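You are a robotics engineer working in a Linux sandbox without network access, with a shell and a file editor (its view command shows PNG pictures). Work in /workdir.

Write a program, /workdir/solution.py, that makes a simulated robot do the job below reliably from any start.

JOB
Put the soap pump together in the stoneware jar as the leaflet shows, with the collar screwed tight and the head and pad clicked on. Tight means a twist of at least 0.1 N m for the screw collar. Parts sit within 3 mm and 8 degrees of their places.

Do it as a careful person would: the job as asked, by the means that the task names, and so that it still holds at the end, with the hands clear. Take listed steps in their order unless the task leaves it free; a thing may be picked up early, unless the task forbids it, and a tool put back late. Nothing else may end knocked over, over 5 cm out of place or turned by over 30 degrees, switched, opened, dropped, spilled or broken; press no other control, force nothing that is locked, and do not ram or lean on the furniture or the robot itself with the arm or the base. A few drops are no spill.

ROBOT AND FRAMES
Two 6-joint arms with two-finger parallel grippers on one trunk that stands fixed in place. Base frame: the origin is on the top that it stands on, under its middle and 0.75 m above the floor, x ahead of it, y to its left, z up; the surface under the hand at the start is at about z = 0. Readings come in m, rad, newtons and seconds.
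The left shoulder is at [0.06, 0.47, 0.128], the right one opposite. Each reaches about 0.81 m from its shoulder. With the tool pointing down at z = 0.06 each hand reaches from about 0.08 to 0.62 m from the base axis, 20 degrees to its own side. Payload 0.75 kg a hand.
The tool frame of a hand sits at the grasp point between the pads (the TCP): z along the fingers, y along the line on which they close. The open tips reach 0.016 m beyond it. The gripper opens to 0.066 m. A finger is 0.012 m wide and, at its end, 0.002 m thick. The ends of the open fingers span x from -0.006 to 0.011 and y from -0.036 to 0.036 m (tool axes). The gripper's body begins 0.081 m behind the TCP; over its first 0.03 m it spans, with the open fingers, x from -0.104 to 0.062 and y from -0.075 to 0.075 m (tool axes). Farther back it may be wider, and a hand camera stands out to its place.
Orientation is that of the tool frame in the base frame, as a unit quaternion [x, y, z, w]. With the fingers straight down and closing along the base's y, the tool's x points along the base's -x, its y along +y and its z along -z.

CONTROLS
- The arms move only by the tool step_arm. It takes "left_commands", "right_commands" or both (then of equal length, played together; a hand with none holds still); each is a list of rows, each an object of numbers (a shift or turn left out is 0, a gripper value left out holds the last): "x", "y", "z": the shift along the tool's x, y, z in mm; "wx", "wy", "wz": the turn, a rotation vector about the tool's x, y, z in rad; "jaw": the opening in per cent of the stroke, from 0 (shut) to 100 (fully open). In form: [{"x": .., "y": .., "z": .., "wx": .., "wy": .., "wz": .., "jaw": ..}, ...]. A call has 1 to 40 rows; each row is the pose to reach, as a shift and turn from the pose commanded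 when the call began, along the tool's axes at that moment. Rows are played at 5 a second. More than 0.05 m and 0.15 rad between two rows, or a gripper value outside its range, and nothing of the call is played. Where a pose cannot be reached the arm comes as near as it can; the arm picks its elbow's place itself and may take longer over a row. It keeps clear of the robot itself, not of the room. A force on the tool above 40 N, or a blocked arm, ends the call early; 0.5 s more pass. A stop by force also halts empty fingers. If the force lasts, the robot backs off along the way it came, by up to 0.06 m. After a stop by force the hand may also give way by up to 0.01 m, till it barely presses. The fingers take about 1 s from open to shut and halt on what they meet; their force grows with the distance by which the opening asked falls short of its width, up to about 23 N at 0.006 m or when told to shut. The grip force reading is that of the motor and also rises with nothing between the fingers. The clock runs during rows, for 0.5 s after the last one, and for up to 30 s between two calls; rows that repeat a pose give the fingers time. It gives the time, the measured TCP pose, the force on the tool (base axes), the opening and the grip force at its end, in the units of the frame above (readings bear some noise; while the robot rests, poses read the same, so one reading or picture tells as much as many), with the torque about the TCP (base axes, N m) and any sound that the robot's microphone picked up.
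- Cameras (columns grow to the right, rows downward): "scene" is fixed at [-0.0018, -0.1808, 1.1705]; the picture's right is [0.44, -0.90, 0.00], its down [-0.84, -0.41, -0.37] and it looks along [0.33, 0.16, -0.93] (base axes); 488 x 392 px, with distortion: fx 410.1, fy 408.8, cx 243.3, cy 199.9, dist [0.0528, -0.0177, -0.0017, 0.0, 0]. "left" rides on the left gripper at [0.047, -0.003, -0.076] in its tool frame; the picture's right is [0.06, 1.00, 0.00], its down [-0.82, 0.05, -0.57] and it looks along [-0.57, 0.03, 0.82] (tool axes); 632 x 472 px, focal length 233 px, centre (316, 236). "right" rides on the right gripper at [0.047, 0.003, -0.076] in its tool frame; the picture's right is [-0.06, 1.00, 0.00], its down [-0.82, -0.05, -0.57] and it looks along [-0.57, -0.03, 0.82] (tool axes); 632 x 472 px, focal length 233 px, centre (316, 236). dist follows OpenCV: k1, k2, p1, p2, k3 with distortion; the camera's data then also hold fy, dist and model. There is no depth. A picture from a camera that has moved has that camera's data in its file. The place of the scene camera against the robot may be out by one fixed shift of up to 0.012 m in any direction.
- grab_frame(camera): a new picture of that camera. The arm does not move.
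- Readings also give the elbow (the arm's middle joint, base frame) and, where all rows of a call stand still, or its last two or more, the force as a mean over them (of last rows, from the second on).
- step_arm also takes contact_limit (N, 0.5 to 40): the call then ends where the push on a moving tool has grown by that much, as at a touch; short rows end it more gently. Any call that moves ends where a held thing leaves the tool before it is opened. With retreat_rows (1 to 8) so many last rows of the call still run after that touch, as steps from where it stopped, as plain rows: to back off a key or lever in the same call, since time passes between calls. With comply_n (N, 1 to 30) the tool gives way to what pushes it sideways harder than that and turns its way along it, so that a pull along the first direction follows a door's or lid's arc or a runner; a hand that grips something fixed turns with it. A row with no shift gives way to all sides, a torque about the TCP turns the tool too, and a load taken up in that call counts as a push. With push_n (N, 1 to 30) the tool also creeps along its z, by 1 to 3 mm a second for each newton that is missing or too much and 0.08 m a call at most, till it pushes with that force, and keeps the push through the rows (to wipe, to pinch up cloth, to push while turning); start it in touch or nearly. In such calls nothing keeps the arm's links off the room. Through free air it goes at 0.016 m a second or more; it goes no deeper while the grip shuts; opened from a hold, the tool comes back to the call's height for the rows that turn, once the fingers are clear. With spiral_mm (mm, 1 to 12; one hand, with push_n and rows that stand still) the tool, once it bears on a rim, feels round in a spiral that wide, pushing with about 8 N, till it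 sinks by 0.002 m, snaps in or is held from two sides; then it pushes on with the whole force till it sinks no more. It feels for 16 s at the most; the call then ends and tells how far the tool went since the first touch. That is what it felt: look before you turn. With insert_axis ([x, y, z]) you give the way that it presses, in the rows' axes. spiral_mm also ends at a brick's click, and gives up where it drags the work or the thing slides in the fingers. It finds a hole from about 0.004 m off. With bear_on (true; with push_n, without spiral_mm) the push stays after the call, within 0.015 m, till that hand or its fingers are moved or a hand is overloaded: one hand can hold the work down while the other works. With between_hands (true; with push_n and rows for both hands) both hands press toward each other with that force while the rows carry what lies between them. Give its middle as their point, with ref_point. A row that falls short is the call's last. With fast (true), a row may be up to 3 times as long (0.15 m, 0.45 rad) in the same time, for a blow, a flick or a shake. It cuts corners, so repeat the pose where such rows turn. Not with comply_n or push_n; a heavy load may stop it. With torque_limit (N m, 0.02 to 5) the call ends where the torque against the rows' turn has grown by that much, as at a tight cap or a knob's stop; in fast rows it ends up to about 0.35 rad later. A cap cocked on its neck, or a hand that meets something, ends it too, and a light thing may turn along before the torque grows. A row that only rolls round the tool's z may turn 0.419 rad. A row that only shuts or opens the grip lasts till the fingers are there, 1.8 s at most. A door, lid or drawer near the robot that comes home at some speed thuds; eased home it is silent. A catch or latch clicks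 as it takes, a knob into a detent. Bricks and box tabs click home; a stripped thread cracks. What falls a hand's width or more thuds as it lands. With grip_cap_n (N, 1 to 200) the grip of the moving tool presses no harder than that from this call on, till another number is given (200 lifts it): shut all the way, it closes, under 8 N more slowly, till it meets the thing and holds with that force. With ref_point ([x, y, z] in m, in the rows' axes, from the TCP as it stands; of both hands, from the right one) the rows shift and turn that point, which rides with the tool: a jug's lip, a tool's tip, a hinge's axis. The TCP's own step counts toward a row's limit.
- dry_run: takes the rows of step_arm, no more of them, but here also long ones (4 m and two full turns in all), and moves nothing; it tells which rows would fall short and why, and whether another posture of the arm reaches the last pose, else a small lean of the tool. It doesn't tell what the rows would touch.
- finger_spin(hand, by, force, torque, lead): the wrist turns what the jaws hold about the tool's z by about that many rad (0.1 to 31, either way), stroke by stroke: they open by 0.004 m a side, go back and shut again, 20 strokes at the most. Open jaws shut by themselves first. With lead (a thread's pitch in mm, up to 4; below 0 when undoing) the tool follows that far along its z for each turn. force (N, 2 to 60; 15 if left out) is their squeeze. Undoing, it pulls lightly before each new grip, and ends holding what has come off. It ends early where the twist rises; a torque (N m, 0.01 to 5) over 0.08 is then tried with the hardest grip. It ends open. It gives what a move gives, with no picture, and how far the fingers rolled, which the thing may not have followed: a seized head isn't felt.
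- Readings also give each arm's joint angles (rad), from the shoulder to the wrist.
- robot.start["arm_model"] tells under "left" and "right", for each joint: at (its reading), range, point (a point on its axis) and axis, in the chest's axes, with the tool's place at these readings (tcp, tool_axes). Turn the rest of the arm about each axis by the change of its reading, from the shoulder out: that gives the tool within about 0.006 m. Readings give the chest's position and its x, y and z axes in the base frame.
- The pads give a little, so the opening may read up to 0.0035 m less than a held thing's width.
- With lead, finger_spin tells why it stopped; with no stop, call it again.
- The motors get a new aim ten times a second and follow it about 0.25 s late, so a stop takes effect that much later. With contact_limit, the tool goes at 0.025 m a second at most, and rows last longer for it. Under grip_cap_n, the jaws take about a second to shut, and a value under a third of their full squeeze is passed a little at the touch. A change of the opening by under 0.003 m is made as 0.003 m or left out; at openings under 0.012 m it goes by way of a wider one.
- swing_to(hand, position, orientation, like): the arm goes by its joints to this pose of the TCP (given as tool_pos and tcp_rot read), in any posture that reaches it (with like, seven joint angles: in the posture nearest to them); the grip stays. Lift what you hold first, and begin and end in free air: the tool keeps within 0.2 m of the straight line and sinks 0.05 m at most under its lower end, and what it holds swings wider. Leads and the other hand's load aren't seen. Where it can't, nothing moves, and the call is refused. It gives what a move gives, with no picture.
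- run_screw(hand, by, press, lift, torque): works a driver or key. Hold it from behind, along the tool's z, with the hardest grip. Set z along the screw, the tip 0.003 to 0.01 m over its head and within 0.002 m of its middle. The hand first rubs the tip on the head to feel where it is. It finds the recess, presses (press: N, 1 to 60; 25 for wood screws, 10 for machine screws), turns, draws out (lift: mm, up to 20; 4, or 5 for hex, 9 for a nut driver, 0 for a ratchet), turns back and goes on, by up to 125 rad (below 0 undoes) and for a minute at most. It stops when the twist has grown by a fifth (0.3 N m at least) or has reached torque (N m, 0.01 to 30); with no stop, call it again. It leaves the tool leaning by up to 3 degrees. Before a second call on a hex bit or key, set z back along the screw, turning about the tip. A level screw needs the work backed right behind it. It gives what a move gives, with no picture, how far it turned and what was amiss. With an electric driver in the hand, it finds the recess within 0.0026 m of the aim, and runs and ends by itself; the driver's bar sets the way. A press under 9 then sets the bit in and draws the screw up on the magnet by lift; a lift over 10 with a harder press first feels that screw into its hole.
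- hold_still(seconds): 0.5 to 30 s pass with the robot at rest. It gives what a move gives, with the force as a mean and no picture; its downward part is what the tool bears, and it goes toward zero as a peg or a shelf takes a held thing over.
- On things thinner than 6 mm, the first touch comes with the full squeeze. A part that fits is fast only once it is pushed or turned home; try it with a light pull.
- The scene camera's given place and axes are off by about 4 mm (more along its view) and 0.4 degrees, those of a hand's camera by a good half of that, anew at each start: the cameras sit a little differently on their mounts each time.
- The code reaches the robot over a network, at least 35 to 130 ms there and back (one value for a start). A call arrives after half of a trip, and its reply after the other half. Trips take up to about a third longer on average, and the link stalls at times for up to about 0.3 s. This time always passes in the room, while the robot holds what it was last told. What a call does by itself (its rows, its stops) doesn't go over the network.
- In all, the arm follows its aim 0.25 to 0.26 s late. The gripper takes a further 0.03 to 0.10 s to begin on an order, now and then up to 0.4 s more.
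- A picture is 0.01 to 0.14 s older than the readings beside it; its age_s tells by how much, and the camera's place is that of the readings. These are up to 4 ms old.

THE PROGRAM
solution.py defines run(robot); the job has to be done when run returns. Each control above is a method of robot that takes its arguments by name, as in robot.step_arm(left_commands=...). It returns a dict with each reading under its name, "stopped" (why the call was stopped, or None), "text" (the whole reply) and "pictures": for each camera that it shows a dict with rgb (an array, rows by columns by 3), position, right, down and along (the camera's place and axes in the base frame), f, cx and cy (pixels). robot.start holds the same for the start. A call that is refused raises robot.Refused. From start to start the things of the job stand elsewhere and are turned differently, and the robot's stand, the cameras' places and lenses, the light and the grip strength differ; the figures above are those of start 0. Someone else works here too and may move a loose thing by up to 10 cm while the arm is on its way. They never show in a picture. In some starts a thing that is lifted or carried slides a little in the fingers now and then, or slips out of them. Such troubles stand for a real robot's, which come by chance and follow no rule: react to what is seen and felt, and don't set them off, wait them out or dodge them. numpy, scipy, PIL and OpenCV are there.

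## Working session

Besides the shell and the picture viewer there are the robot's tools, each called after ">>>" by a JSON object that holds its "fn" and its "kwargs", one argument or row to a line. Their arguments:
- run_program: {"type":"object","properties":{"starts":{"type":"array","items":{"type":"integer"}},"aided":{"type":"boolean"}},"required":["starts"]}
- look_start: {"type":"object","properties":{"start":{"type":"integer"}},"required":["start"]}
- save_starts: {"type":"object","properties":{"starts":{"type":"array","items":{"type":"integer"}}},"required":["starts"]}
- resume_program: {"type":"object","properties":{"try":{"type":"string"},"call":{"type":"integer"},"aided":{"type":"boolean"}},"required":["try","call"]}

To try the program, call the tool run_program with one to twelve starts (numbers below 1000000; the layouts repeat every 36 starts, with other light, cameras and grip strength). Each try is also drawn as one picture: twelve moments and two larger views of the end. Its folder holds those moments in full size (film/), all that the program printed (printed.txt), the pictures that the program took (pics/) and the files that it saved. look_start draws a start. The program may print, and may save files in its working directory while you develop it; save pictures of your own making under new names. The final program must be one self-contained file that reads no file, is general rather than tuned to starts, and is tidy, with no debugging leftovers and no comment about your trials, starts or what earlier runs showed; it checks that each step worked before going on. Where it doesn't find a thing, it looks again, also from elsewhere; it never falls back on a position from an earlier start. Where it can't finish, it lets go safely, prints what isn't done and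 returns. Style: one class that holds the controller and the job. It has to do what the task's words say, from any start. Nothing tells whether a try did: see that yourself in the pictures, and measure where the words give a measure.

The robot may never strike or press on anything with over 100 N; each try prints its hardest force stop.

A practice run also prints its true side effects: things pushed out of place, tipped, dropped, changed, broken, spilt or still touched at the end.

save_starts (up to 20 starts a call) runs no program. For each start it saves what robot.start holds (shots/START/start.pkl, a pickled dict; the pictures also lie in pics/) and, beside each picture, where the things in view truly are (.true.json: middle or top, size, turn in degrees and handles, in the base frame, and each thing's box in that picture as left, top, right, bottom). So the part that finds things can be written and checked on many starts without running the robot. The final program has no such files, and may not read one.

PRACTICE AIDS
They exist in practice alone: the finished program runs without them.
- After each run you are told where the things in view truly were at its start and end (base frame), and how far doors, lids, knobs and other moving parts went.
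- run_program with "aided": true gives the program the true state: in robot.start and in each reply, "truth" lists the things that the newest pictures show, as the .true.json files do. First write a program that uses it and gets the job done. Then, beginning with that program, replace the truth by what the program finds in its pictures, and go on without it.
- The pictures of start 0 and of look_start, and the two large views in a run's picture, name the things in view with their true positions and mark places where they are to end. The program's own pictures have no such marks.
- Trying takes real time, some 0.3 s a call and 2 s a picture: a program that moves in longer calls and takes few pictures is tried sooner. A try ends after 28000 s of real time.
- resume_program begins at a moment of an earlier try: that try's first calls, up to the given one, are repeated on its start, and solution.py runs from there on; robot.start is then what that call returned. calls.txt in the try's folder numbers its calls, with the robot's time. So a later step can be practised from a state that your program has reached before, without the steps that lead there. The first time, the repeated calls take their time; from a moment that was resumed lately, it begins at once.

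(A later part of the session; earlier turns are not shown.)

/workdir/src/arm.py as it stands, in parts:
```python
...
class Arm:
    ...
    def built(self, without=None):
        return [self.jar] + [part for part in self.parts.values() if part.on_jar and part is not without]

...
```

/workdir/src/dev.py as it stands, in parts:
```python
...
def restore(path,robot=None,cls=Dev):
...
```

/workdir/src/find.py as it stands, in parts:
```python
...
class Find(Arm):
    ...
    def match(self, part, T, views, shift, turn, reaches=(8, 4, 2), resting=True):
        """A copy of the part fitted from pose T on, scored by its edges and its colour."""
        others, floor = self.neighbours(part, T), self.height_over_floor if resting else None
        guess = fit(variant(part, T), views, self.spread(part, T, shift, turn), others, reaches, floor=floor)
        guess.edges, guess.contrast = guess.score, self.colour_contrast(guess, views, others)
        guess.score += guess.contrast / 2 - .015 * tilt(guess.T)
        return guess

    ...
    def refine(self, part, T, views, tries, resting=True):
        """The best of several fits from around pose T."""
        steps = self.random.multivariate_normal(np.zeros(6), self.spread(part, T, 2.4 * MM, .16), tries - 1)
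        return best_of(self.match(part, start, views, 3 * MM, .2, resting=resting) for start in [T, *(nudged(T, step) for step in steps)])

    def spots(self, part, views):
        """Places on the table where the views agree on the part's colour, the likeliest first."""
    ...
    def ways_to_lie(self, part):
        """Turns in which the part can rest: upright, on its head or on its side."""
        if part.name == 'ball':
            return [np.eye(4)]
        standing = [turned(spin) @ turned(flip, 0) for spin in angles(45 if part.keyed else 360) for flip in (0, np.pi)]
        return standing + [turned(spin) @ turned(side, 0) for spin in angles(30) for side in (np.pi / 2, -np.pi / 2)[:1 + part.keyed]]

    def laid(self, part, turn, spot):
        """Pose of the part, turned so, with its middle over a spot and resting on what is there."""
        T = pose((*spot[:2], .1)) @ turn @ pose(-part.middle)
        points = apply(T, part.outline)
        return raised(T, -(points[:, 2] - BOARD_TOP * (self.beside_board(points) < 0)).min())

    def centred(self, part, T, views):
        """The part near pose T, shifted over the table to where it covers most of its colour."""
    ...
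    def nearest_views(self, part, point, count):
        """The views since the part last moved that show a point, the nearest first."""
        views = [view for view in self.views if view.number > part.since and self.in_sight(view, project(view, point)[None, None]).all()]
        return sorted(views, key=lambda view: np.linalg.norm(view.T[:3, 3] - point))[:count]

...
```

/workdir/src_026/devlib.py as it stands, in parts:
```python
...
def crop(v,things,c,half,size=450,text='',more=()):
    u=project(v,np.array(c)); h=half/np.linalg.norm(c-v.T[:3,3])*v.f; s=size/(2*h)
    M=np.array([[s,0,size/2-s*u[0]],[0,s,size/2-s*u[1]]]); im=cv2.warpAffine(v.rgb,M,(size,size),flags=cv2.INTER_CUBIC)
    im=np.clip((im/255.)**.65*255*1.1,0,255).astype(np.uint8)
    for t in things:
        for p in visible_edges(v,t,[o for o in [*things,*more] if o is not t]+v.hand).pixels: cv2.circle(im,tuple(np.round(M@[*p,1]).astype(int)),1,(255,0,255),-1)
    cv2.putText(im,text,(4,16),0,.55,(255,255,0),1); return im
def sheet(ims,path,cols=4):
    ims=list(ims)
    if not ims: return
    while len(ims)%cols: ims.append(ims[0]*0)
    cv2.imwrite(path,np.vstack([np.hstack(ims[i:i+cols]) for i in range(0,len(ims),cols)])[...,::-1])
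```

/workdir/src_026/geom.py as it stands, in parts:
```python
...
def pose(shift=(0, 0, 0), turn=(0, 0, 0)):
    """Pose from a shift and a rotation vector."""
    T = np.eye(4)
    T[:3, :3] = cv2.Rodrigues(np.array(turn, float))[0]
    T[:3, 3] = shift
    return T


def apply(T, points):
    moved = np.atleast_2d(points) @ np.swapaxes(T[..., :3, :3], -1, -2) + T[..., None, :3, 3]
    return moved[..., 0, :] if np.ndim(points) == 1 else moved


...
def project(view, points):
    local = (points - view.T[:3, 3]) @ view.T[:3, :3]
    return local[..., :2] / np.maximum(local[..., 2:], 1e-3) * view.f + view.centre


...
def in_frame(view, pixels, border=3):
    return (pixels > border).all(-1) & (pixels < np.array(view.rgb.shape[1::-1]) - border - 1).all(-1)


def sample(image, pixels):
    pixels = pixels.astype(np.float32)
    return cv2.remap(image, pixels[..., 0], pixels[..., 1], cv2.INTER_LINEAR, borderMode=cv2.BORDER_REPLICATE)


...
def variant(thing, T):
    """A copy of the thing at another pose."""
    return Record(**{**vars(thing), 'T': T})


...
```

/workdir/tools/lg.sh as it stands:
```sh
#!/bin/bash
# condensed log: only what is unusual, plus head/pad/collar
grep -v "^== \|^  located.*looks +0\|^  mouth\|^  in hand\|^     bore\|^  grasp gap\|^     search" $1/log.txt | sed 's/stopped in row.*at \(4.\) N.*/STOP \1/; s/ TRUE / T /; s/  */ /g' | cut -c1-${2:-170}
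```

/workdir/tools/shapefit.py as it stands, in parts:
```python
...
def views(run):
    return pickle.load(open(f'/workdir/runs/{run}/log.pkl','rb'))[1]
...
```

```bash
cd /workdir && ls runs/031_start51 && sed -n 88,100p runs/031_start51/calls.txt | cut -c1-250; grep -n "in hand\|mouth\|FINAL" runs/031_start51/log.txt | cut -c1-600; grep "led" runs/031_start51/log.txt | sed -n 7,8p
```

```text
calls.txt
ck_ball.pkl
ck_barrel.pkl
ck_begin.pkl
ck_piston.pkl
ck_seal.pkl
ck_spring.pkl
ck_trouble256.pkl
ck_trouble307.pkl
ck_trouble313.pkl
ck_trouble388.pkl
ck_trouble441.pkl
ck_trouble485.pkl
ck_trouble545.pkl
ck_trouble591.pkl
ck_trouble96.pkl
ck_tube.pkl
film
film.png
log.txt
pics
printed.txt
sheet0.png
sheet1.png
solution.py
88 234.8 s step_arm
89 234.9 s grab_frame
90 239.1 s step_arm
91 240.2 s step_arm
92 241.4 s step_arm
93 242.9 s step_arm
94 244.5 s step_arm
95 246.1 s step_arm
96 246.6 s step_arm
97 248.0 s step_arm
98 249.4 s step_arm
99 249.4 s grab_frame
100 256.7 s step_arm
29:  in hand [-1.9  0.1  0.6] [ 0 -1 -2] 0.62
30:  mouth [ -0.   0. 118.] 0.00 call 27
44:  in hand [-0.7  0.1 -0.1] [0 0 0] 0.70
45:  mouth [  0.    0.9 123.4] 0.54 call 70
60:  in hand [-0.7 -2.4  1.6] [ 2  1 -4] 0.75
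61:  mouth [ -0.3  -0.1 126.3] 0.68 call 114
70:  in hand [-0.7  0.1 -0.1] [0 0 0] 0.65
71:  mouth [ -0.4   0.5 126.4] 0.78 call 145
80:  in hand [-0.1  0.1  0.2] [ 0  1 -1] 0.64
81:  mouth [ -0.4   0.6 126.3] 0.64 call 165
90:  in hand [0.4 0.  0.2] [0 0 0] 0.70
91:  mouth [ -0.5   0.4 126.1] 0.70 call 188
102:  in hand [0.5 0.  0.8] [0 1 0] 0.49
103:  mouth [ -1.1   0.1 171.8] 0.66 call 222
107:  in hand [-0.9  0.   0.2] [ 0 -3 -1] 0.56
108:  mouth [ -1.1  -0.6 171.7] 0.48 call 260
125:  in hand [-1.4 -0.  -0.1] [ 0 -1  0] 0.64
126:  mouth [ -0.9  -0.8 171.7] 0.23 call 342
131:  in hand [-3.5  0.  -1.6] [ -2 -16  13] 0.62
132:  mouth [  0.2  -0.2 171.7] 0.33 call 392
136:  in hand [ 0.1 -0.   0. ] [0 0 0] 0.55
137:  mouth [  1.1  -0.5 171.6] 0.49 call 445
144:  in hand [-0.9  0.  -0.4] [0 0 0] 0.59
145:  mouth [  0.7   0.7 171.6] 0.22 call 502
149:  in hand [ 0.1 -0.1 -0.3] [0 0 0] 0.59
150:  mouth [  1.6   0.9 171.6] 0.19 call 549
154:FINAL seal c[0. 0.] foot 110 tilt 0 yaw -175.0 | barrel c[ 0. -1.] foot 62 tilt 0 yaw -94.0 | tube c[0. 0.] foot 15 tilt 1 yaw -76.0 | ball c[-8. 10.] foot 76 tilt 113 yaw 162.0 | spring c[ 1. -1.] foot 81 tilt 179 yaw -121.0 | piston c[ 10. -20.] foot 111 tilt 55 yaw -114.0 | guide c[ -74. -120.] foot 0 tilt 0 yaw 1.0 | collar c[-177. -177.] foot -8 tilt 11 yaw -3.0 | sleeve c[-127.   92.] foot 0 tilt 0 yaw -66.0 | head c[  78. -117.] foot -8 tilt 90 yaw 83.0 | pad c[-47. 163.] foot 0 tilt 0 yaw -90.0 jar -92.0
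  led (1.4 -0.3) (0.4 0.2) -1/3 -1/6 (0.7 1.1) (1.8 1.5) -1/2 -0/6 (0.2 0.5) -1/3 -0/6 (0.6 -0.1) (0.4 -0.9) -1/3 -1/5 (1.2 1.0) (1.7 0.0) -1/2 -0/6 (-2.5 0.6) (-2.8 -0.1) -1/3 -1/5 (0.1 -1.1) (3.6 0.5) -1/2 -0/6 (1.7 1.6) (1.4 2.0) -1/3 -0/6 (-0.3 -0.5) (-3.6 -0.8) (0.1 0.6)
  led (-0.6 0.2) (0.7 -0.4) (1.3 -0.3) (-0.1 -0.0) -2/2 0/5 13/7 11/12 17/17 23/22 26/27 31/32 35/37 35/42 (1.1 1.4) (3.0 0.2) 34/37 35/40 35/42 (2.7 3.6) (2.4 2.8) 34/38 36/41 36/42 (1.4 2.4) (2.7 0.9) 35/37 36/42 (4.0 1.4) (3.9 1.6) 35/39 36/41 (-0.2 5.5) (0.2 1.8) 35/39 37/41 37/44 (1.8 0.2) (1.4 -0.1) 37/40 37/43 (3.9 1.4) (3.8 1.0) 35/40 (-5.3 -2.6) (-2.8 -1.6) (-1.4 -0.5)
```

View /workdir/runs/031_start51/sheet0.png

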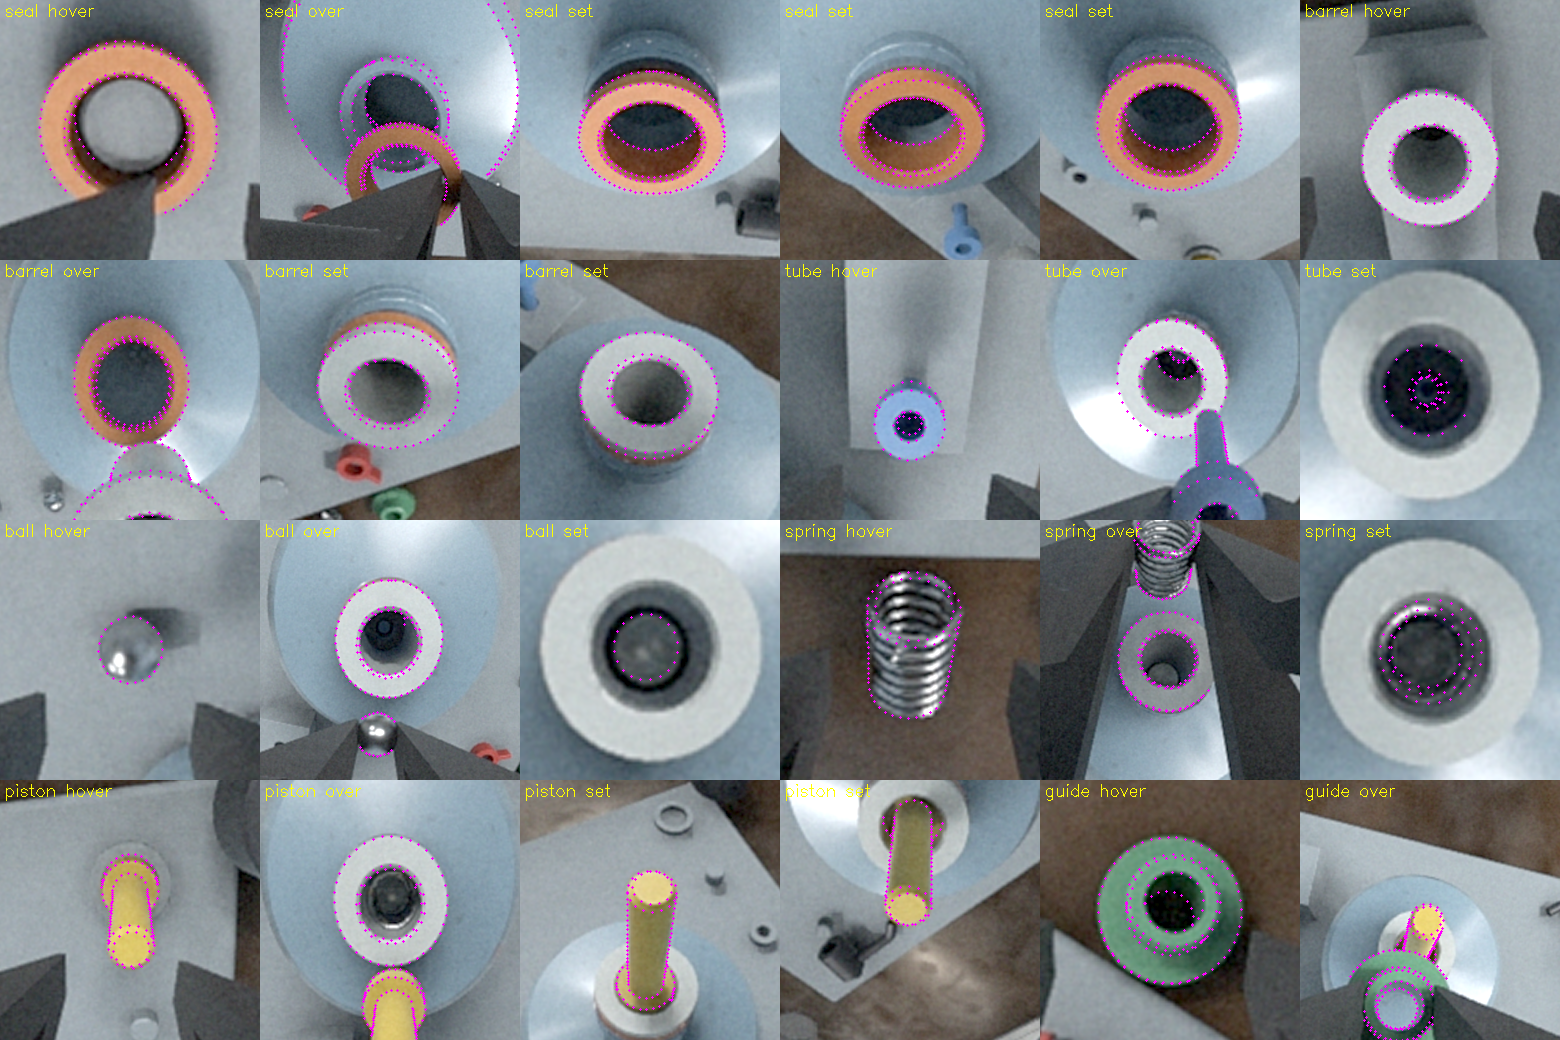

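View /workdir/runs/031_start51/sheet1.png

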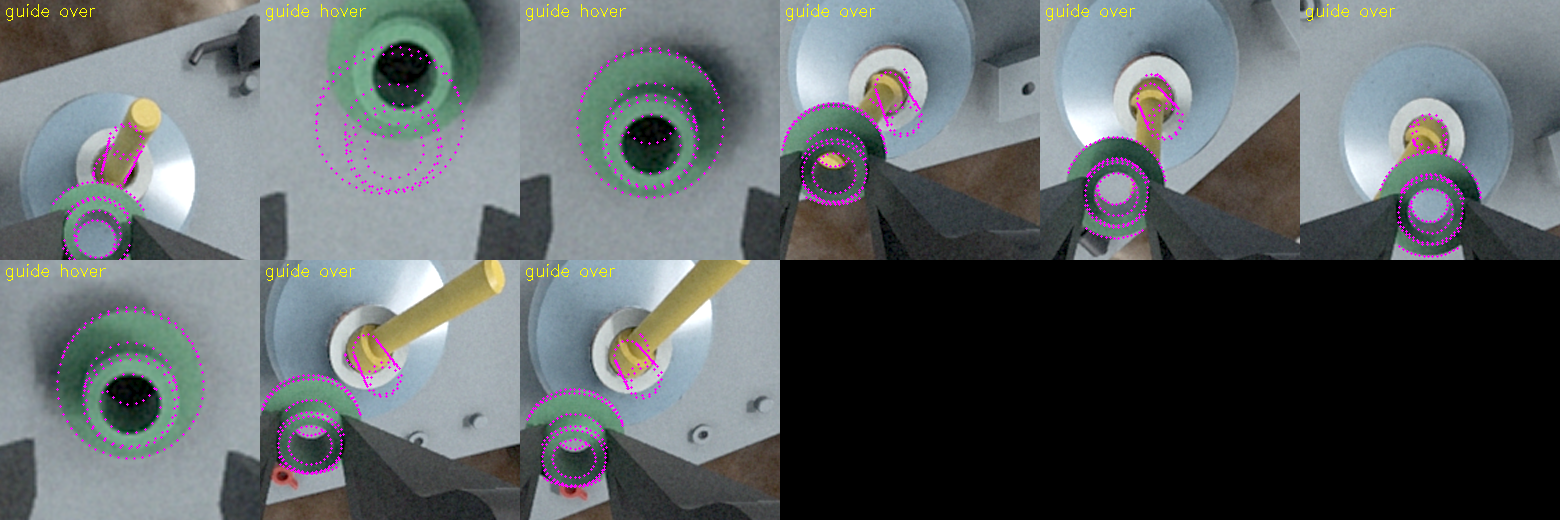

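```bash
cd /workdir && sed -n 262,302p src/arm.py; sed -n 1,32p src/parts.py
```

```text
        prior, wobble = inv(doubt), np.sqrt(np.diag(doubt)[3:5].max())
        turns = np.arange(-.12, .121, .03) if wobble > .02 else [0]
        reaches = (10, 5, 3) if wobble > .003 or doubt[6, 6] > MM ** 2 else (5, 3)
        tries = [self.match_landmarks(view, camera, jar, prior, (a, b), reaches) for a in turns for b in turns]
        score, shift, information = max(tries, key=lambda result: result[0])
        self.jar.T = jar
        view.support, view.surprise = score, shift @ prior @ shift
        if score < .25 or view.surprise > 60:
            return self.set_camera(view, camera)
        gain = self.doubt @ effect.T @ prior
        self.doubt = self.doubt - gain @ (doubt - inv(prior + information / 4)) @ gain.T
        self.doubt = (self.doubt + self.doubt.T) / 2
        self.errors += (gain @ shift)[:42].reshape(7, 6)
        self.link_errors = np.array([pose(pivot + error[:3], error[3:]) @ pose(-pivot)
                                     for error, pivot in zip(self.errors, [self.pivots[0], *self.pivots])])
        self.move_jar(pose((*shift[6:], 0)))
        self.set_camera(view, nudged(camera, shift[:6]))

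    def match_landmarks(self, view, camera, jar, prior, first_turn, reaches):
        """Shift of the camera and the jar that best explains the view; also its score and information."""
        self.set_camera(view, nudged(camera, np.r_[0, 0, 0, first_turn, 0]))
        self.jar.T = jar
        for reach in reaches:
            blockers, rows = self.known() + view.hand + view.load, []
            for mark in (self.board, self.jar):
                edges = visible_edges(view, mark, [thing for thing in blockers if thing is not mark])
                slopes = np.c_[-edges.pull, np.cross(view.T[:3, 3] - edges.points, edges.pull), edges.pull[:, :2] * (mark is self.jar)]
                rows.append((slopes, *edge_peaks(view, edges, reach)))
            back = np.r_[offset(camera, view.T), (jar - self.jar.T)[:2, 3]]
            step, information, support = solve_edges(*map(np.concatenate, zip(*rows)), prior * 4, back, reach / 2)
            self.set_camera(view, nudged(view.T, step[:6]))
            self.jar.T = pose((*step[6:], 0)) @ self.jar.T
        return support.sum() / (len(support) + 30), np.r_[offset(view.T, camera), (self.jar.T - jar)[:2, 3]], information

    def built(self, without=None):
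        return [self.jar] + [part for part in self.parts.values() if part.on_jar and part is not without]

    def move_jar(self, change):
        """Move the jar and all that is built on it."""
        for thing in self.built():
            thing.T = change @ thing.T
from geom import *
#--
# ---------------------------------------------------------------- the things of the job

BOARD_TOP = 7 * MM
BOARD_HALF = np.array([135, 195]) * MM
PEGS = [(-95, 85, 4.3, 12), (-100, 15, 4.4, 12), (-100, -50, 8.9, 12.9), (-95, -105, 6.1, 16), (75, -132.6, 4.5, 15),
        (-95, 155, 10.5, 15)]
BOARD = [block((-135, 135), (-195, 195), (0, 6.5)), block((55, 95), (80.5, 185.5), (7, 42.5)),
         *(lathe([(radius, 7), (radius, top), (0, top)], (x, y, 0)) for x, y, radius, top in PEGS)]
JAR = [lathe([(48, 0), (52, 4.8), (52, 83.6), (46.1, 97.1), (18.6, 104.1), (18.6, 118), (14.8, 118), (14.8, 98)])]
JAR_RADIUS = 52 * MM
TIGHT_TWIST = .13

# Each part stands on the origin of its own frame, the way up it is built in; tab and spout point along x.
SHAPES = dict(
    seal=[lathe([(12.7, 0), (13.4, 0), (14.6, 1.5), (14.6, 7.3), (18.5, 7.3), (18.5, 11.8), (13.6, 11.8), (12.7, 10.8), (12.7, 0)])],
    barrel=[lathe([(4.5, 0), (7, 0), (12.3, 10), (12.3, 60), (18.2, 60), (18.2, 64), (11, 64), (10.1, 63), (10.1, 10), (4.5, 4)])],
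    tube=[lathe([(0, 0), (4, 0), (4, 58), (9.75, 58), (9.75, 66), (4.35, 66), (3.4, 63), (3.4, 50)])],
    ball=[sphere(7, (0, 0, 7))],
    spring=[lathe([(9.5, 0), (9.5, 28), (7.9, 28), (7.9, 0), (9.5, 0)])],
    piston=[lathe([(0, 0), (10, 0), (10, 10.2), (6.05, 10.2), (6.05, 60.7), (4.8, 62), (0, 62)])],
    guide=[lathe([(9.7, 0), (9.7, 5.3), (16.1, 5.3), (16.1, 9), (9.9, 9), (9.9, 18.2), (9.1, 19), (6.2, 19), (6.2, 0), (9.7, 0)])],
    collar=[lathe([(22.4, 0), (22.4, 27), (10.35, 27), (10.35, 25), (19.5, 25), (19.5, 0), (22.4, 0)])],
    sleeve=[lathe([(11.1, 0), (11.1, 14), (6.2, 14), (6.2, 0), (11.1, 0)]), block((10.9, 22), (-1.9, 1.9), (0, 14))],
    head=[lathe([(7.2, 0), (12, 0), (12, 27), (11, 28), (4.5, 28), (4.5, 33), (0, 33), (0, 17), (6, 17), (6, 1.2), (7.2, 0)]),
          lathe([(4.1, 11), (4.1, 42)], (0, 0, 21.8), (0, np.pi / 2, 0)),
          lathe([(4.1, 0), (4.1, 10.3), (0, 10.3)], (42, 0, 21.8), (0, np.radians(139), 0))],
    pad=[lathe([(5, 6), (5, 0), (15, 0), (15, 9.8), (13.2, 11), (0, 11)])])

# Colours, against that of the board: red and blue tint, their spread, and the range of lightness.
COLOURS = dict(orange=(.27, -.24, .05, -.5, .2), blue=(-.16, .14, .04, -.5, .3), yellow=(.09, -.32, .07, -.5, .3),
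```

```bash
cd /workdir && bash tools/lg.sh runs/031_start50 260 | grep -v "confirm .* True" | cut -c1-260 | head -90
```

```text
 mount [ 2.2 -0.5 -1.4]
 located ball [-162.9 -59.9 -6.3] tilt 0 looks +1 25s T c[-165. -63.] foot -7 tilt 0 yaw -124.0
>> seal call 17 t=71 real 126
 plan seal lean 0 slant 1 
 led (0.4 -0.8) (0.1 -0.5) (0.4 -0.7) (0.2 -1.1) (-0.7 0.1) (-0.2 0.6) -0/4 -0/6 (0.8 -0.0) -0/3 -0/4 0/6 (0.4 0.8) (0.5 0.7) 0/3 0/4 1/7 (-0.7 -1.8) (-0.7 -1.3) 1/4 1/4 2/7 2/8 (-0.8 -1.2) (-0.9 -1.1) 1/4 2/7 2/8 (-1.6 -0.8) (-2.2 -0.3) 1/4 2/7 4/9
 inspect seal True [ 0.5 0. 114.7] tilt 3 yaw 0.66+0.55 n384 T c[ 0. -1.] foot 113 tilt 3 yaw -141.0
 press seal call 67
 135.7@2 128.9@2 128.2@4 124.6@2 119.5@9 119.2@18 138.9@-3
 inspect seal True [ 0.4 0.2 114.4] tilt 2 yaw 0.62+0.51 n429 T c[ 0. -1.] foot 113 tilt 3 yaw -141.0
 press seal call 77
 136.8@2 128.6@1 127.2@5 126.0@5 123.2@9 122.8@18 122.8@21 122.8@27 142.4@-2
 inspect seal True [ -0.3 0.1 110.3] tilt 0 yaw 0.67+0.47 n420 T c[ 0. -1.] foot 110 tilt 0 yaw -141.0
>> barrel call 89 t=219 real 425
 plan barrel lean 0 slant 1 
 led (0.8 0.6) (0.6 1.0) 4/4 10/9 15/14 20/19 25/24 29/29 33/34 39/39 43/44 49/49 53/54 55/56
 inspect barrel True [-0.5 0.5 62.4] tilt 1 yaw 0.74+0.53 n256 T c[-1. 0.] foot 62 tilt 0 yaw -102.0
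 press barrel call 117
 137.5@2 129.3@1 127.3@6 127.3@9 127.2@14 146.9@-2
 inspect barrel True [-1.1 -0.5 62.7] tilt 1 yaw 0.73+0.41 n248 T c[-1. 0.] foot 62 tilt 0 yaw -102.0
>> tube call 126 t=294 real 588
 plan tube lean 0 slant 2 
 led (0.7 0.8) (-0.9 0.2) 5/4 9/9 15/14 20/19 25/24 30/29 33/34 40/39 45/44 50/49 56/54 58/59 58/60 58/63 58/65 (2.4 -0.6) (2.0 1.7) 58/60 58/63 58/65 (1.4 -0.7) (-0.6 1.1) 58/60 58/63 60/65
 inspect tube True T c[ 0. -1.] foot 15 tilt 1 yaw -147.0
>> ball call 168 t=365 real 752
 plan ball lean -15 slant 15 
 confirm ball False [ 0.7 0.6 -0.7] tilt 0 0.29+0.14
 located ball [-167.4 -62.2 -7. ] tilt 0 looks +5 43s T c[-166. -63.] foot -7 tilt 0 yaw -124.0
 plan ball lean -15 slant 15 
 led (-1.1 0.8) (-0.4 -0.5) 3/3
 inspect ball True T c[ 0. -1.] foot 75 tilt 35 yaw -167.0
>> spring call 197 t=454 real 845
 plan spring lean 15 slant 14 
 cal 0.39 4
 led (-1.2 -0.3) (-1.0 -1.5) (-0.7 -0.0) (-0.9 0.1) (0.8 0.0) (0.3 0.2) 1/3 1/7 (0.1 -1.3) (-0.1 -0.7) 1/4 1/8 (2.1 1.6) (1.8 0.4) 1/4 1/8 (-1.0 0.3) 3/4 7/9 12/14 12/14 14/17
 inspect spring True T c[0. 0.] foot 81 tilt 1 yaw 129.0
>> piston call 233 t=525 real 967
 plan piston lean 0 slant 0 
 led (1.6 -0.5) (-0.3 0.0) 4/4 5/7 8/10
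 inspect piston True [ 0.2 -0.7 119.8] tilt 1 yaw 0.71+0.56 n221 T c[ 0. -1.] foot 119 tilt 1 yaw -130.0
 press piston call 255
 192.8@2 184.4@2 182.7@6 182.2@5 181.9@10 181.4@14 176.3@14 172.6@22 193.2@-3
 inspect piston True [ -0.8 -0.5 109.6] tilt 1 yaw 0.72+0.37 n164 T c[-1. -1.] foot 109 tilt 1 yaw -130.0
>> guide call 267 t=600 real 1086
 plan guide lean 0 slant 1 
 led (-1.3 0.5) (0.1 0.4) 1/4 7/8 12/13 16/18 21/23 27/28 31/33 38/38 42/43 47/48
 inspect guide True [ -0. -0.3 121.6] tilt 1 yaw 0.65+0.54 n282 T c[0. 0.] foot 121 tilt 0 yaw -121.0
>> collar call 293 t=657 real 1203
 plan collar lean 15 slant 16 
 led (0.3 -0.5) (0.3 -0.5) 5/4 10/9 15/14 21/19 26/24 31/29 35/34 39/39 45/44 50/49 55/54 58/57
 inspect collar True [ -0.4 -0.1 111.4] tilt 1 yaw 0.73+0.63 n250 T c[0. 0.] foot 112 tilt 0 yaw -99.0
 screw collar call 321
 stroke [-0.4 -0.2] 10/8 7/9 11/12 10/9 9/12 11/12 9/12 9/12 8/12 6/8 8/12 8/11 8/9 10/11 8/12 9/11 8/13 7/7 7/8 7/9 7/7 6/8 5/7 6/6 | sank 3.8 free 0.08 ([0.332, 0.219], -90.0) T c[0. 0.] foot 109 tilt 0 yaw -13.0
 stroke [-1. -0.6] 6/7 4/8 11/9 7/11 5/10 5/9 5/9 9/8 11/9 12/9 12/10 12/8 8/8 8/8 5/7 8/8 7/8 8/9 6/10 6/7 5/6 5/7 5/7 10/7 | sank 3.3 free 0.07 ([0.332, 0.219], -90.0) T c[0. 0.] foot 106 tilt 0 yaw 74.0
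 stroke [-0.6 -1.1] 16/8 44/10 55/10 | sank 1.3 free 0.08 ([0.332, 0.219], -90.0) T c[0. 0.] foot 105 tilt 0 yaw 57.0
 inspect collar True [ -0.2 0.1 105.6] tilt 2 yaw 0.68+0.49 n260 T c[0. 0.] foot 106 tilt 0 yaw 57.0
>> sleeve call 410 t=838 real 1654
 label 180 0.89
 front 180 T -90.0
 plan sleeve lean 60 slant 34 
 led (-1.6 -0.7) (0.1 -0.7) (-0.3 -0.4) 3/4 9/9 14/14 19/19 24/24 29/29
 inspect sleeve True [ -0.1 -0.2 140.7] tilt 1 yaw -52 0.69+0.52 n206 T c[ 4. -5.] foot 140 tilt 0 yaw 40.0
 turn_to_front sleeve call 437
!! jar shifted [-5.1 0. 0. ] true [0.327, 0.219, 0.066] [0.3 0.2]
 inspect sleeve True [ 0.7 0.7 140.4] tilt 1 yaw -178 0.68+0.61 n176 T c[-5. 0.] foot 140 tilt 0 yaw -88.0
 label 171 0.88
 front 171 T -99.0
 inspect sleeve True [ 0.6 0.5 140.6] tilt 1 yaw -178 0.63+0.57 n175 T c[-5. 0.] foot 140 tilt 0 yaw -88.0
 turn_to_front sleeve call 458
 inspect sleeve True [ -0.1 0.3 140.9] tilt 2 yaw 172 0.63+0.57 n217 T c[-5. 1.] foot 140 tilt 0 yaw -99.0
>> head call 469 t=986 real 1947
 plan head lean 45 slant 48 
!! TROUBLE call 469 RuntimeError: there is no clear way < ['fetch', 'travel'] T c[ 112. -110.] foot -8 tilt 90 yaw -177.0
 plan head lean 45 slant 48 
!! TROUBLE call 471 RuntimeError: there is no clear way < ['fetch', 'travel'] T c[ 112. -110.] foot -8 tilt 90 yaw -177.0
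 plan head lean 45 slant 48 
!! TROUBLE call 473 RuntimeError: there is no clear way < ['fetch', 'travel'] T c[ 112. -110.] foot -8 tilt 90 yaw -177.0
 plan head lean 45 slant 48 
!! TROUBLE call 475 RuntimeError: there is no clear way < ['fetch', 'travel'] T c[ 112. -110.] foot -8 tilt 90 yaw -177.0
 plan head lean 45 slant 48 
!! TROUBLE call 477 RuntimeError: there is no clear way < ['fetch', 'travel'] T c[ 112. -110.] foot -8 tilt 90 yaw -177.0
 plan head lean 45 slant 48 
!! TROUBLE call 479 RuntimeError: there is no clear way < ['fetch', 'travel'] T c[ 112. -110.] foot -8 tilt 90 yaw -177.0
 plan head lean 45 slant 48 
!! TROUBLE call 481 RuntimeError: there is no clear way < ['fetch', 'travel'] T c[ 112. -110.] foot -8 tilt 90 yaw -177.0
 plan head lean 45 slant 48 
!! TROUBLE call 483 RuntimeError: there is no clear way < ['fetch', 'travel'] T c[ 112. -110.] foot -8 tilt 90 yaw -177.0
FINAL seal c[5. 0.] foot 110 tilt 0 yaw -142.0 | barrel c[5. 0.] foot 62 tilt 0 yaw -105.0 | tube c[5. 1.] foot 15 tilt 1 yaw -146.0 | ball c[5. 0.] foot 77 tilt 75 yaw -160.0 | spring c[1. 0.] foot 81 tilt 1 yaw 120.0 | piston c[0. 0.] foot 109 tilt 2 yaw -13
end call 486 real 1977 cpu 72 {'swing_to': 3, 'step_arm': 1827, 'grab_frame': 52}
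```

```bash
cd /workdir && bash tools/lg.sh runs/031_start48 230 | grep -v "confirm .* True" | head -60; grep "search collar" runs/031_start48/log.txt | head -24
```

```text
 mount [ 0.6 1.5 -2.5]
>> seal call 25 t=131 real 203
 plan seal lean 0 slant 2 
 led (-0.6 -0.6) (-0.3 -0.4) 2/4 2/7 3/9
 inspect seal True [ 0. 0.4 115.1] tilt 1 yaw 0.68+0.59 n386 T c[0. 0.] foot 114 tilt 1 yaw -52.0
 press seal call 46
 136.1@2 128.5@2 127.9@2 127.5@6 126.2@12 124.2@13 123.1@21 142.0@-4
 inspect seal True [ 0.3 0.5 110.8] tilt 2 yaw 0.63+0.48 n418 T c[0. 0.] foot 110 tilt 0 yaw -52.0
>> barrel call 57 t=218 real 349
 plan barrel lean 0 slant 1 
 led (0.7 0.5) (0.6 -0.1) 4/4 10/9 14/14 19/19 25/24 29/29 35/34 40/39 44/44 48/49 53/54 54/56 54/59 54/61 54@14N 54@5N (-0.2 -0.5) (0.2 -0.4) 54/56 54/59 54/61 54@14N 54@1N (0.3 -0.5) (0.8 -0.8) 54/56 54/59 54/61 55@13N 54@17N 54
 inspect barrel True [-0.3 1.2 62.5] tilt 1 yaw 0.69+0.39 n258 T c[0. 1.] foot 62 tilt 0 yaw -100.0
 press barrel call 107
 135.4@1 128.8@3 127.9@-1 127.3@1 127.2@6 127.1@13 145.7@-4
 inspect barrel True [ 0.2 -0.1 62.7] tilt 1 yaw 0.66+0.40 n246 T c[0. 1.] foot 62 tilt 0 yaw -100.0
>> tube call 117 t=321 real 610
 plan tube lean 0 slant 1 
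 led (0.4 0.1) (0.5 0.1) 6/4 9/9 13/14 19/19 24/24 29/29 33/34 40/39 44/44 49/49 54/54 58/59
 inspect tube True T c[1. 0.] foot 15 tilt 1 yaw -101.0
>> ball call 145 t=370 real 691
 plan ball lean 15 slant 15 
 led (0.6 0.1) (-0.3 -0.4) 4/4
 inspect ball True T c[0. 1.] foot 79 tilt 8 yaw 94.0
>> spring call 161 t=411 real 751
 plan spring lean 75 slant 17 
 led (-1.0 -2.1) (-1.5 0.4) (0.8 -0.7) (1.0 -0.9) (0.2 0.2) 5/4 10/9 13/12
 inspect spring True T c[1. 1.] foot 81 tilt 179 yaw 116.0
>> piston call 183 t=464 real 828
 plan piston lean 0 slant 0 
 led (0.2 1.1) (0.0 0.1) 3/4 5/7 7/10
 inspect piston True [ 0.4 0.1 119.2] tilt 0 yaw 0.69+0.59 n220 T c[0. 1.] foot 118 tilt 0 yaw -140.0
 press piston call 203
 191.6@2 184.4@2 181.6@8 181.5@9 180.3@7 177.8@10 172.4@13 190.3@-2
 inspect piston True [ -0. 0.3 109.6] tilt 1 yaw 0.70+0.41 n162 T c[0. 1.] foot 109 tilt 1 yaw -140.0
>> guide call 214 t=536 real 936
 plan guide lean 0 slant 3 
 led (0.3 -1.6) (-0.8 -0.4) (0.2 0.4) (-0.1 0.8) (-0.0 0.6) (0.4 -0.3) 4/4 11/9 16/14 21/19 25/24 31/29 33/34 39/39 44/44 48/48
 inspect guide True [ 0.2 0.3 121.2] tilt 0 yaw 0.63+0.67 n275 T c[0. 1.] foot 121 tilt 0 yaw 73.0
>> collar call 245 t=603 real 1052
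!! TROUBLE call 274 RuntimeError: the collar was not found < ['fetch', 'locate'] T c[ 4. -190.] foot 0 tilt 0 yaw -14.0
!! TROUBLE call 305 RuntimeError: the collar was not found < ['fetch', 'locate'] T c[ 4. -190.] foot 0 tilt 0 yaw -14.0
!! TROUBLE call 335 RuntimeError: the collar was not found < ['fetch', 'locate'] T c[ 4. -190.] foot 0 tilt 0 yaw -14.0
!! TROUBLE call 367 RuntimeError: the collar was not found < ['fetch', 'locate'] T c[ 4. -190.] foot 0 tilt 0 yaw -14.0
!! TROUBLE call 398 RuntimeError: the collar was not found < ['fetch', 'locate'] T c[ 4. -190.] foot 0 tilt 0 yaw -14.0
!! TROUBLE call 429 RuntimeError: the collar was not found < ['fetch', 'locate'] T c[ 4. -190.] foot 0 tilt 0 yaw -14.0
!! TROUBLE call 459 RuntimeError: the collar was not found < ['fetch', 'locate'] T c[ 4. -190.] foot 0 tilt 0 yaw -14.0
gmin()], q[cost.argmin()])
 ~~~~~~~~~~~^^^^^^^^^^^^^^^^^^^^^^^^^^^^^^^^^^^^^^^^
 File "/workdir/src/arm.py", line 209, in travel
 self.follow(best_of(ways).path)
 ~~~~~~~~~~~^^^^^^^^^^^^^^^^^^^^
 File "/workdir/src/dev.py", line 57, in follow
 super().follow(path,free)
 ~~~~~~~~~~~~~~^^^^^^^^^^^
 File "/workdir/src/arm.py", line 110, in follow
 if not self.send(aims):
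 ~~~~~~~~~^^^^^^
 File "/workdir/src/dev.py", line 95, in send
 if s.robot.t>2000: raise KeyboardInterrupt('time')
 ^^^^^^^^^^^^^^^^^^^^^^^^^^^^^^^
     search collar 27+44=46 28+32=41 19+36=33 19+50=32
     search collar 38+30=50 34+29=46 13+41=31 15+54=28
     search collar 27+41=45 32+27=42 23+21=33 14+39=31
     search collar 25+36=41 25+29=37 24+20=33 17+32=32
     search collar 41+28=52 37+21=47 26+34=41 25+27=37
     search collar 43+27=51 37+21=47 33+27=42 28+27=39
     search collar 38+28=47 25+30=37 26+24=35 22+27=35
     search collar 38+28=47 26+28=37 23+28=36 18+34=32
     search collar 36+28=45 23+28=36 22+30=34 18+34=32
     search collar 38+28=47 27+34=36 21+33=35 22+27=33
     search collar 36+34=48 23+28=36 25+20=33 23+35=32
     search collar 41+21=47 28+35=37 22+28=35 20+25=29
     search collar 28+23=37 25+34=34 20+27=32 23+25=32
     search collar 22+32=35 23+35=33 21+25=32 24+45=32
     search collar 36+38=50 23+35=34 26+36=30 22+20=29
     search collar 36+39=50 38+25=47 23+35=34 21+26=31
     search collar 36+39=50 23+40=37 23+34=31 26+35=30
     search collar 37+33=48 34+35=41 21+30=35 30+15=35
     search collar 42+39=61 37+32=48 36+38=42 27+23=36
     search collar 37+32=48 32+41=43 22+29=36 26+21=33
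     search collar 37+32=48 34+39=44 21+30=36 21+25=30
     search collar 37+32=48 33+42=45 33+28=44 21+29=35
     search collar 36+40=50 35+37=43 22+31=35 22+28=33
     search collar 38+33=49 35+37=43 31+27=42 21+32=36
```

```bash
cd /workdir && export OMP_NUM_THREADS=1 OPENBLAS_NUM_THREADS=1 && cat src/devlib.py && cat > /tmp/t1.py <<'E'
import sys; sys.path.insert(0,'/workdir/src')
from dev import *
s=restore('/workdir/runs/031_start48/ck_trouble274.pkl'); p=s.parts['collar']
t=s.robot.truth['screw collar']; print(t, s.jar.T[:3,3], s.board.T[:3,3])
T=pose(np.array(t['centre'])-(0,0,.0135)+ (s.jar.T[:3,3]-(.381,.169,.007)))
ims=[]
for v in s.views:
    px=project(v,T[:3,3]); 
    if in_frame(v,px): ims.append(crop(v,[variant(p,T)],apply(T,p.middle),.06,260,'%d'%v.number,s.built()+[s.board]))
sheet(ims,'/workdir/view/a.png',6)
print([ (x*1e3).round() for x in s.spots(p,s.views[-10:])], T[:3,3])
for n,q in s.parts.items(): print(n, None if q.T is None else (q.T[:3,3]*1e3).round(), q.on_jar)
E
python /tmp/t1.py
```

```text
import pickle,time,os,sys
from geom import *
np.set_printoptions(precision=1,suppress=True,linewidth=200)
NAMES=dict(seal='neck seal',barrel='pump barrel',tube='dip tube',ball='valve ball',spring='pump spring',piston='piston',guide='guide ring',collar='screw collar',sleeve='lock sleeve',head='spout head',pad='thumb pad')
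class Rec:
    """robot wrapper which counts and logs calls"""
    def __init__(s,robot,n=0): s.r=robot; s.start=robot.start; s.Refused=robot.Refused; s.n=n; s.log=[]; s.truth={}; s.tt(robot.start)
    def tt(s,r):
        for t in r.get('truth') or []: s.truth[t['name']]=t
    def __getattr__(s,k):
        def f(**a):
            s.n+=1; r=getattr(s.r,k)(**a); s.tt(r); s.log.append((s.n,k,a,{x:y for x,y in r.items() if x not in('pictures','truth')}))
            L=[l for l in r['text'].split('\n') if not l.startswith(('time','left_','right_','chest','left joints','right joints','stops so far'))]
            if k!='grab_frame' and (L or r.get('stopped')): print('   [%d %s]'%(s.n,k),r.get('stopped'),L)
            return r
        return f
def checkpoint(job,name):
    d={k:v for k,v in job.__dict__.items() if k not in('robot','views')}; d['views']=job.views[-3:]
    pickle.dump((job.robot.n,d,job.robot.truth),open(f'ck_{name}.pkl','wb')); print('== checkpoint',name,'call',job.robot.n)
def restore(cls,robot,path):
    n,d,t=pickle.load(open(path,'rb')); j=object.__new__(cls); j.__dict__.update(d); j.robot=Rec(robot,n); j.robot.truth.update(t); j.ims=[]
    import parts
    for k,p in j.parts.items(): p.shape=parts.SHAPES[k]
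    return j
def crop(v,things,c,half,size=450,text='',more=()):
    u=project(v,np.array(c)); h=half/np.linalg.norm(c-v.T[:3,3])*v.f; s=size/(2*h)
    M=np.array([[s,0,size/2-s*u[0]],[0,s,size/2-s*u[1]]]); im=cv2.warpAffine(v.rgb,M,(size,size),flags=cv2.INTER_CUBIC)
    im=np.clip((im/255.)**.65*255*1.1,0,255).astype(np.uint8)
    for t in things:
        for p in visible_edges(v,t,[o for o in [*things,*more] if o is not t]+v.hand).pixels: cv2.circle(im,tuple(np.round(M@[*p,1]).astype(int)),1,(255,0,255),-1)
    cv2.putText(im,text,(4,16),0,.55,(255,255,0),1); return im
def sheet(ims,path,cols=4):
    ims=list(ims)
    if not ims: return
    while len(ims)%cols: ims.append(ims[0]*0)
    cv2.imwrite(path,np.vstack([np.hstack(ims[i:i+cols]) for i in range(0,len(ims),cols)])[...,::-1])
{'name': 'screw collar', 'centre': [0.385, -0.021, 0.021], 'size': [0.045, 0.045, 0.027], 'yaw': -14.0, 'tilt': 0, 'foot_top_z': [0.007, 0.034]} [0.4 0.2 0. ] [0.4 0.2 0. ]
[array([389., -17.,   0.]), array([410., 229.,   0.]), array([521.,  82.,   0.]), array([146., 460.,   0.]), array([494.,  94.,   0.]), array([104., 367.,   0.]), array([38.,  4.,  0.])] [ 0.4 -0.   0. ]
seal [381. 161. 118.] True
barrel [381. 161.  69.] True
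tube [381. 161.  22.] True
ball [381. 161.  85.] True
spring [381. 161.  88.] True
piston [380. 161. 117.] True
guide [381. 161. 128.] True
collar None False
sleeve [289. 162.   7.] False
head [526. 102.  14.] False
pad [338. 316.   7.] False
```

View /workdir/view/a.png

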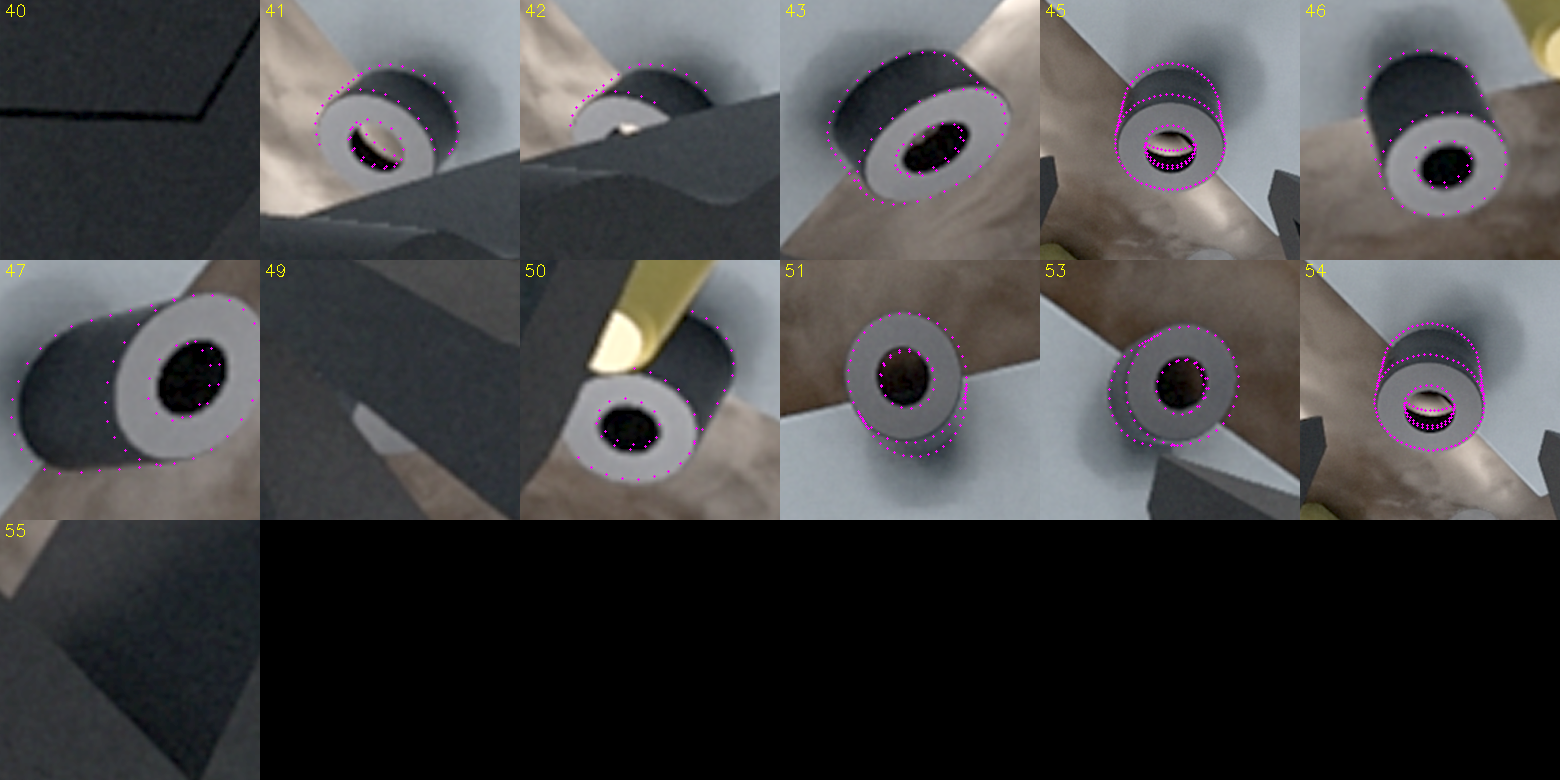

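```bash
cd /workdir && export OMP_NUM_THREADS=1 OPENBLAS_NUM_THREADS=1 && cat >> /tmp/t1.py <<'E'
for sp in s.spots(p,s.views[-10:])[:1]:
    views=s.nearest_views(p,sp+UP*.02,4); print([v.number for v in views])
    g=s.refine(p,T,views,4); print('true',g.edges,g.contrast,g.score,g.T[:3,3]*1e3)
    for turn in s.ways_to_lie(p):
        c=s.centred(p,s.laid(p,turn,sp),views); m=s.match(p,c.T,views,4*MM,.2); print('%.2f'%c.score,apply(c.T,p.middle)*1e3,'%.2f %.2f'%(m.edges,m.contrast))
    for v in views:
        print(np.log(sample(v.image,project(v,apply(g.T,np.array([[.016,0,.027],[0,.016,.027]])))[None])/s.white).round(2).tolist())
E
python /tmp/t1.py | tail -22; ls runs | tr '\n' ' '; ls tools
```

```text
head [526. 102.  14.] False
pad [338. 316.   7.] False
[45, 54, 51, 53]
true 0.586713088475662 0.5003353785837671 0.8364721263825967 [386.4 -30.9   7.6]
0.60 [382.7 -14.4  20.5] 0.20 0.30
0.63 [382.7 -26.4  20.5] 0.34 0.40
0.56 [376.7 -11.4  29.4] 0.12 0.35
0.54 [379.7 -11.4  29.4] 0.11 0.40
0.55 [385.7 -29.4  29.4] 0.17 0.36
0.55 [388.7 -26.4  29.4] 0.18 0.35
0.56 [385.7 -23.4  29.4] 0.17 0.38
0.56 [385.7 -20.4  29.4] 0.24 0.31
0.57 [385.7 -26.4  29.4] 0.20 0.44
0.56 [379.7 -17.4  29.4] 0.22 0.39
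0.56 [373.7 -14.4  29.4] 0.15 0.34
0.55 [388.7 -14.4  29.4] 0.14 0.25
0.59 [382.7 -11.4  29.4] 0.16 0.27
0.59 [379.7 -14.4  29.4] 0.23 0.30
[[[-0.1599999964237213, -0.1899999976158142, -0.20000000298023224], [-0.25999999046325684, -0.2800000011920929, -0.28999999165534973]]]
[[[-0.15000000596046448, -0.1899999976158142, -0.20000000298023224], [-0.25, -0.27000001072883606, -0.2800000011920929]]]
[[[-0.3100000023841858, -0.3400000035762787, -0.3499999940395355], [-0.3700000047683716, -0.38999998569488525, -0.4000000059604645]]]
[[[-0.36000001430511475, -0.38999998569488525, -0.4000000059604645], [-0.4399999976158142, -0.44999998807907104, -0.4699999988079071]]]
002_start1 004_start0 005_start0 006_start0 007_start1 007_start5 008_start2 009_start0 009_start3 010_start0 011_start0 012_start0 013_start0 014_start0 015_start0 016_start0 017_start0 018_start0 019_start0 020_start0 021_start13 021_start14 021_start19 021_start20 021_start24 021_start28 021_start29 021_start4 022_start0 023_start0 024_start0 025_start1 025_start29 026_start12 026_start5 027_start39 027_start58 028_start58 029_start58 030_start1015 030_start1039 031_start36 031_start48 031_start50 031_start51 __pycache__
an1.py
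an2.py
an3.py
an4.py
an5.py
an6.py
an7.py
ba.py
ba2.py
build.py
dev.py
ed.py
jar1.py
jar2.py
jar3.py
kin.py
layouts.py
lg.sh
mont.py
mount.py
mount2.py
mount3.py
seal1.py
shapefit.py
stub.py
sv.py
tab.py
tri.py
vis.py
```

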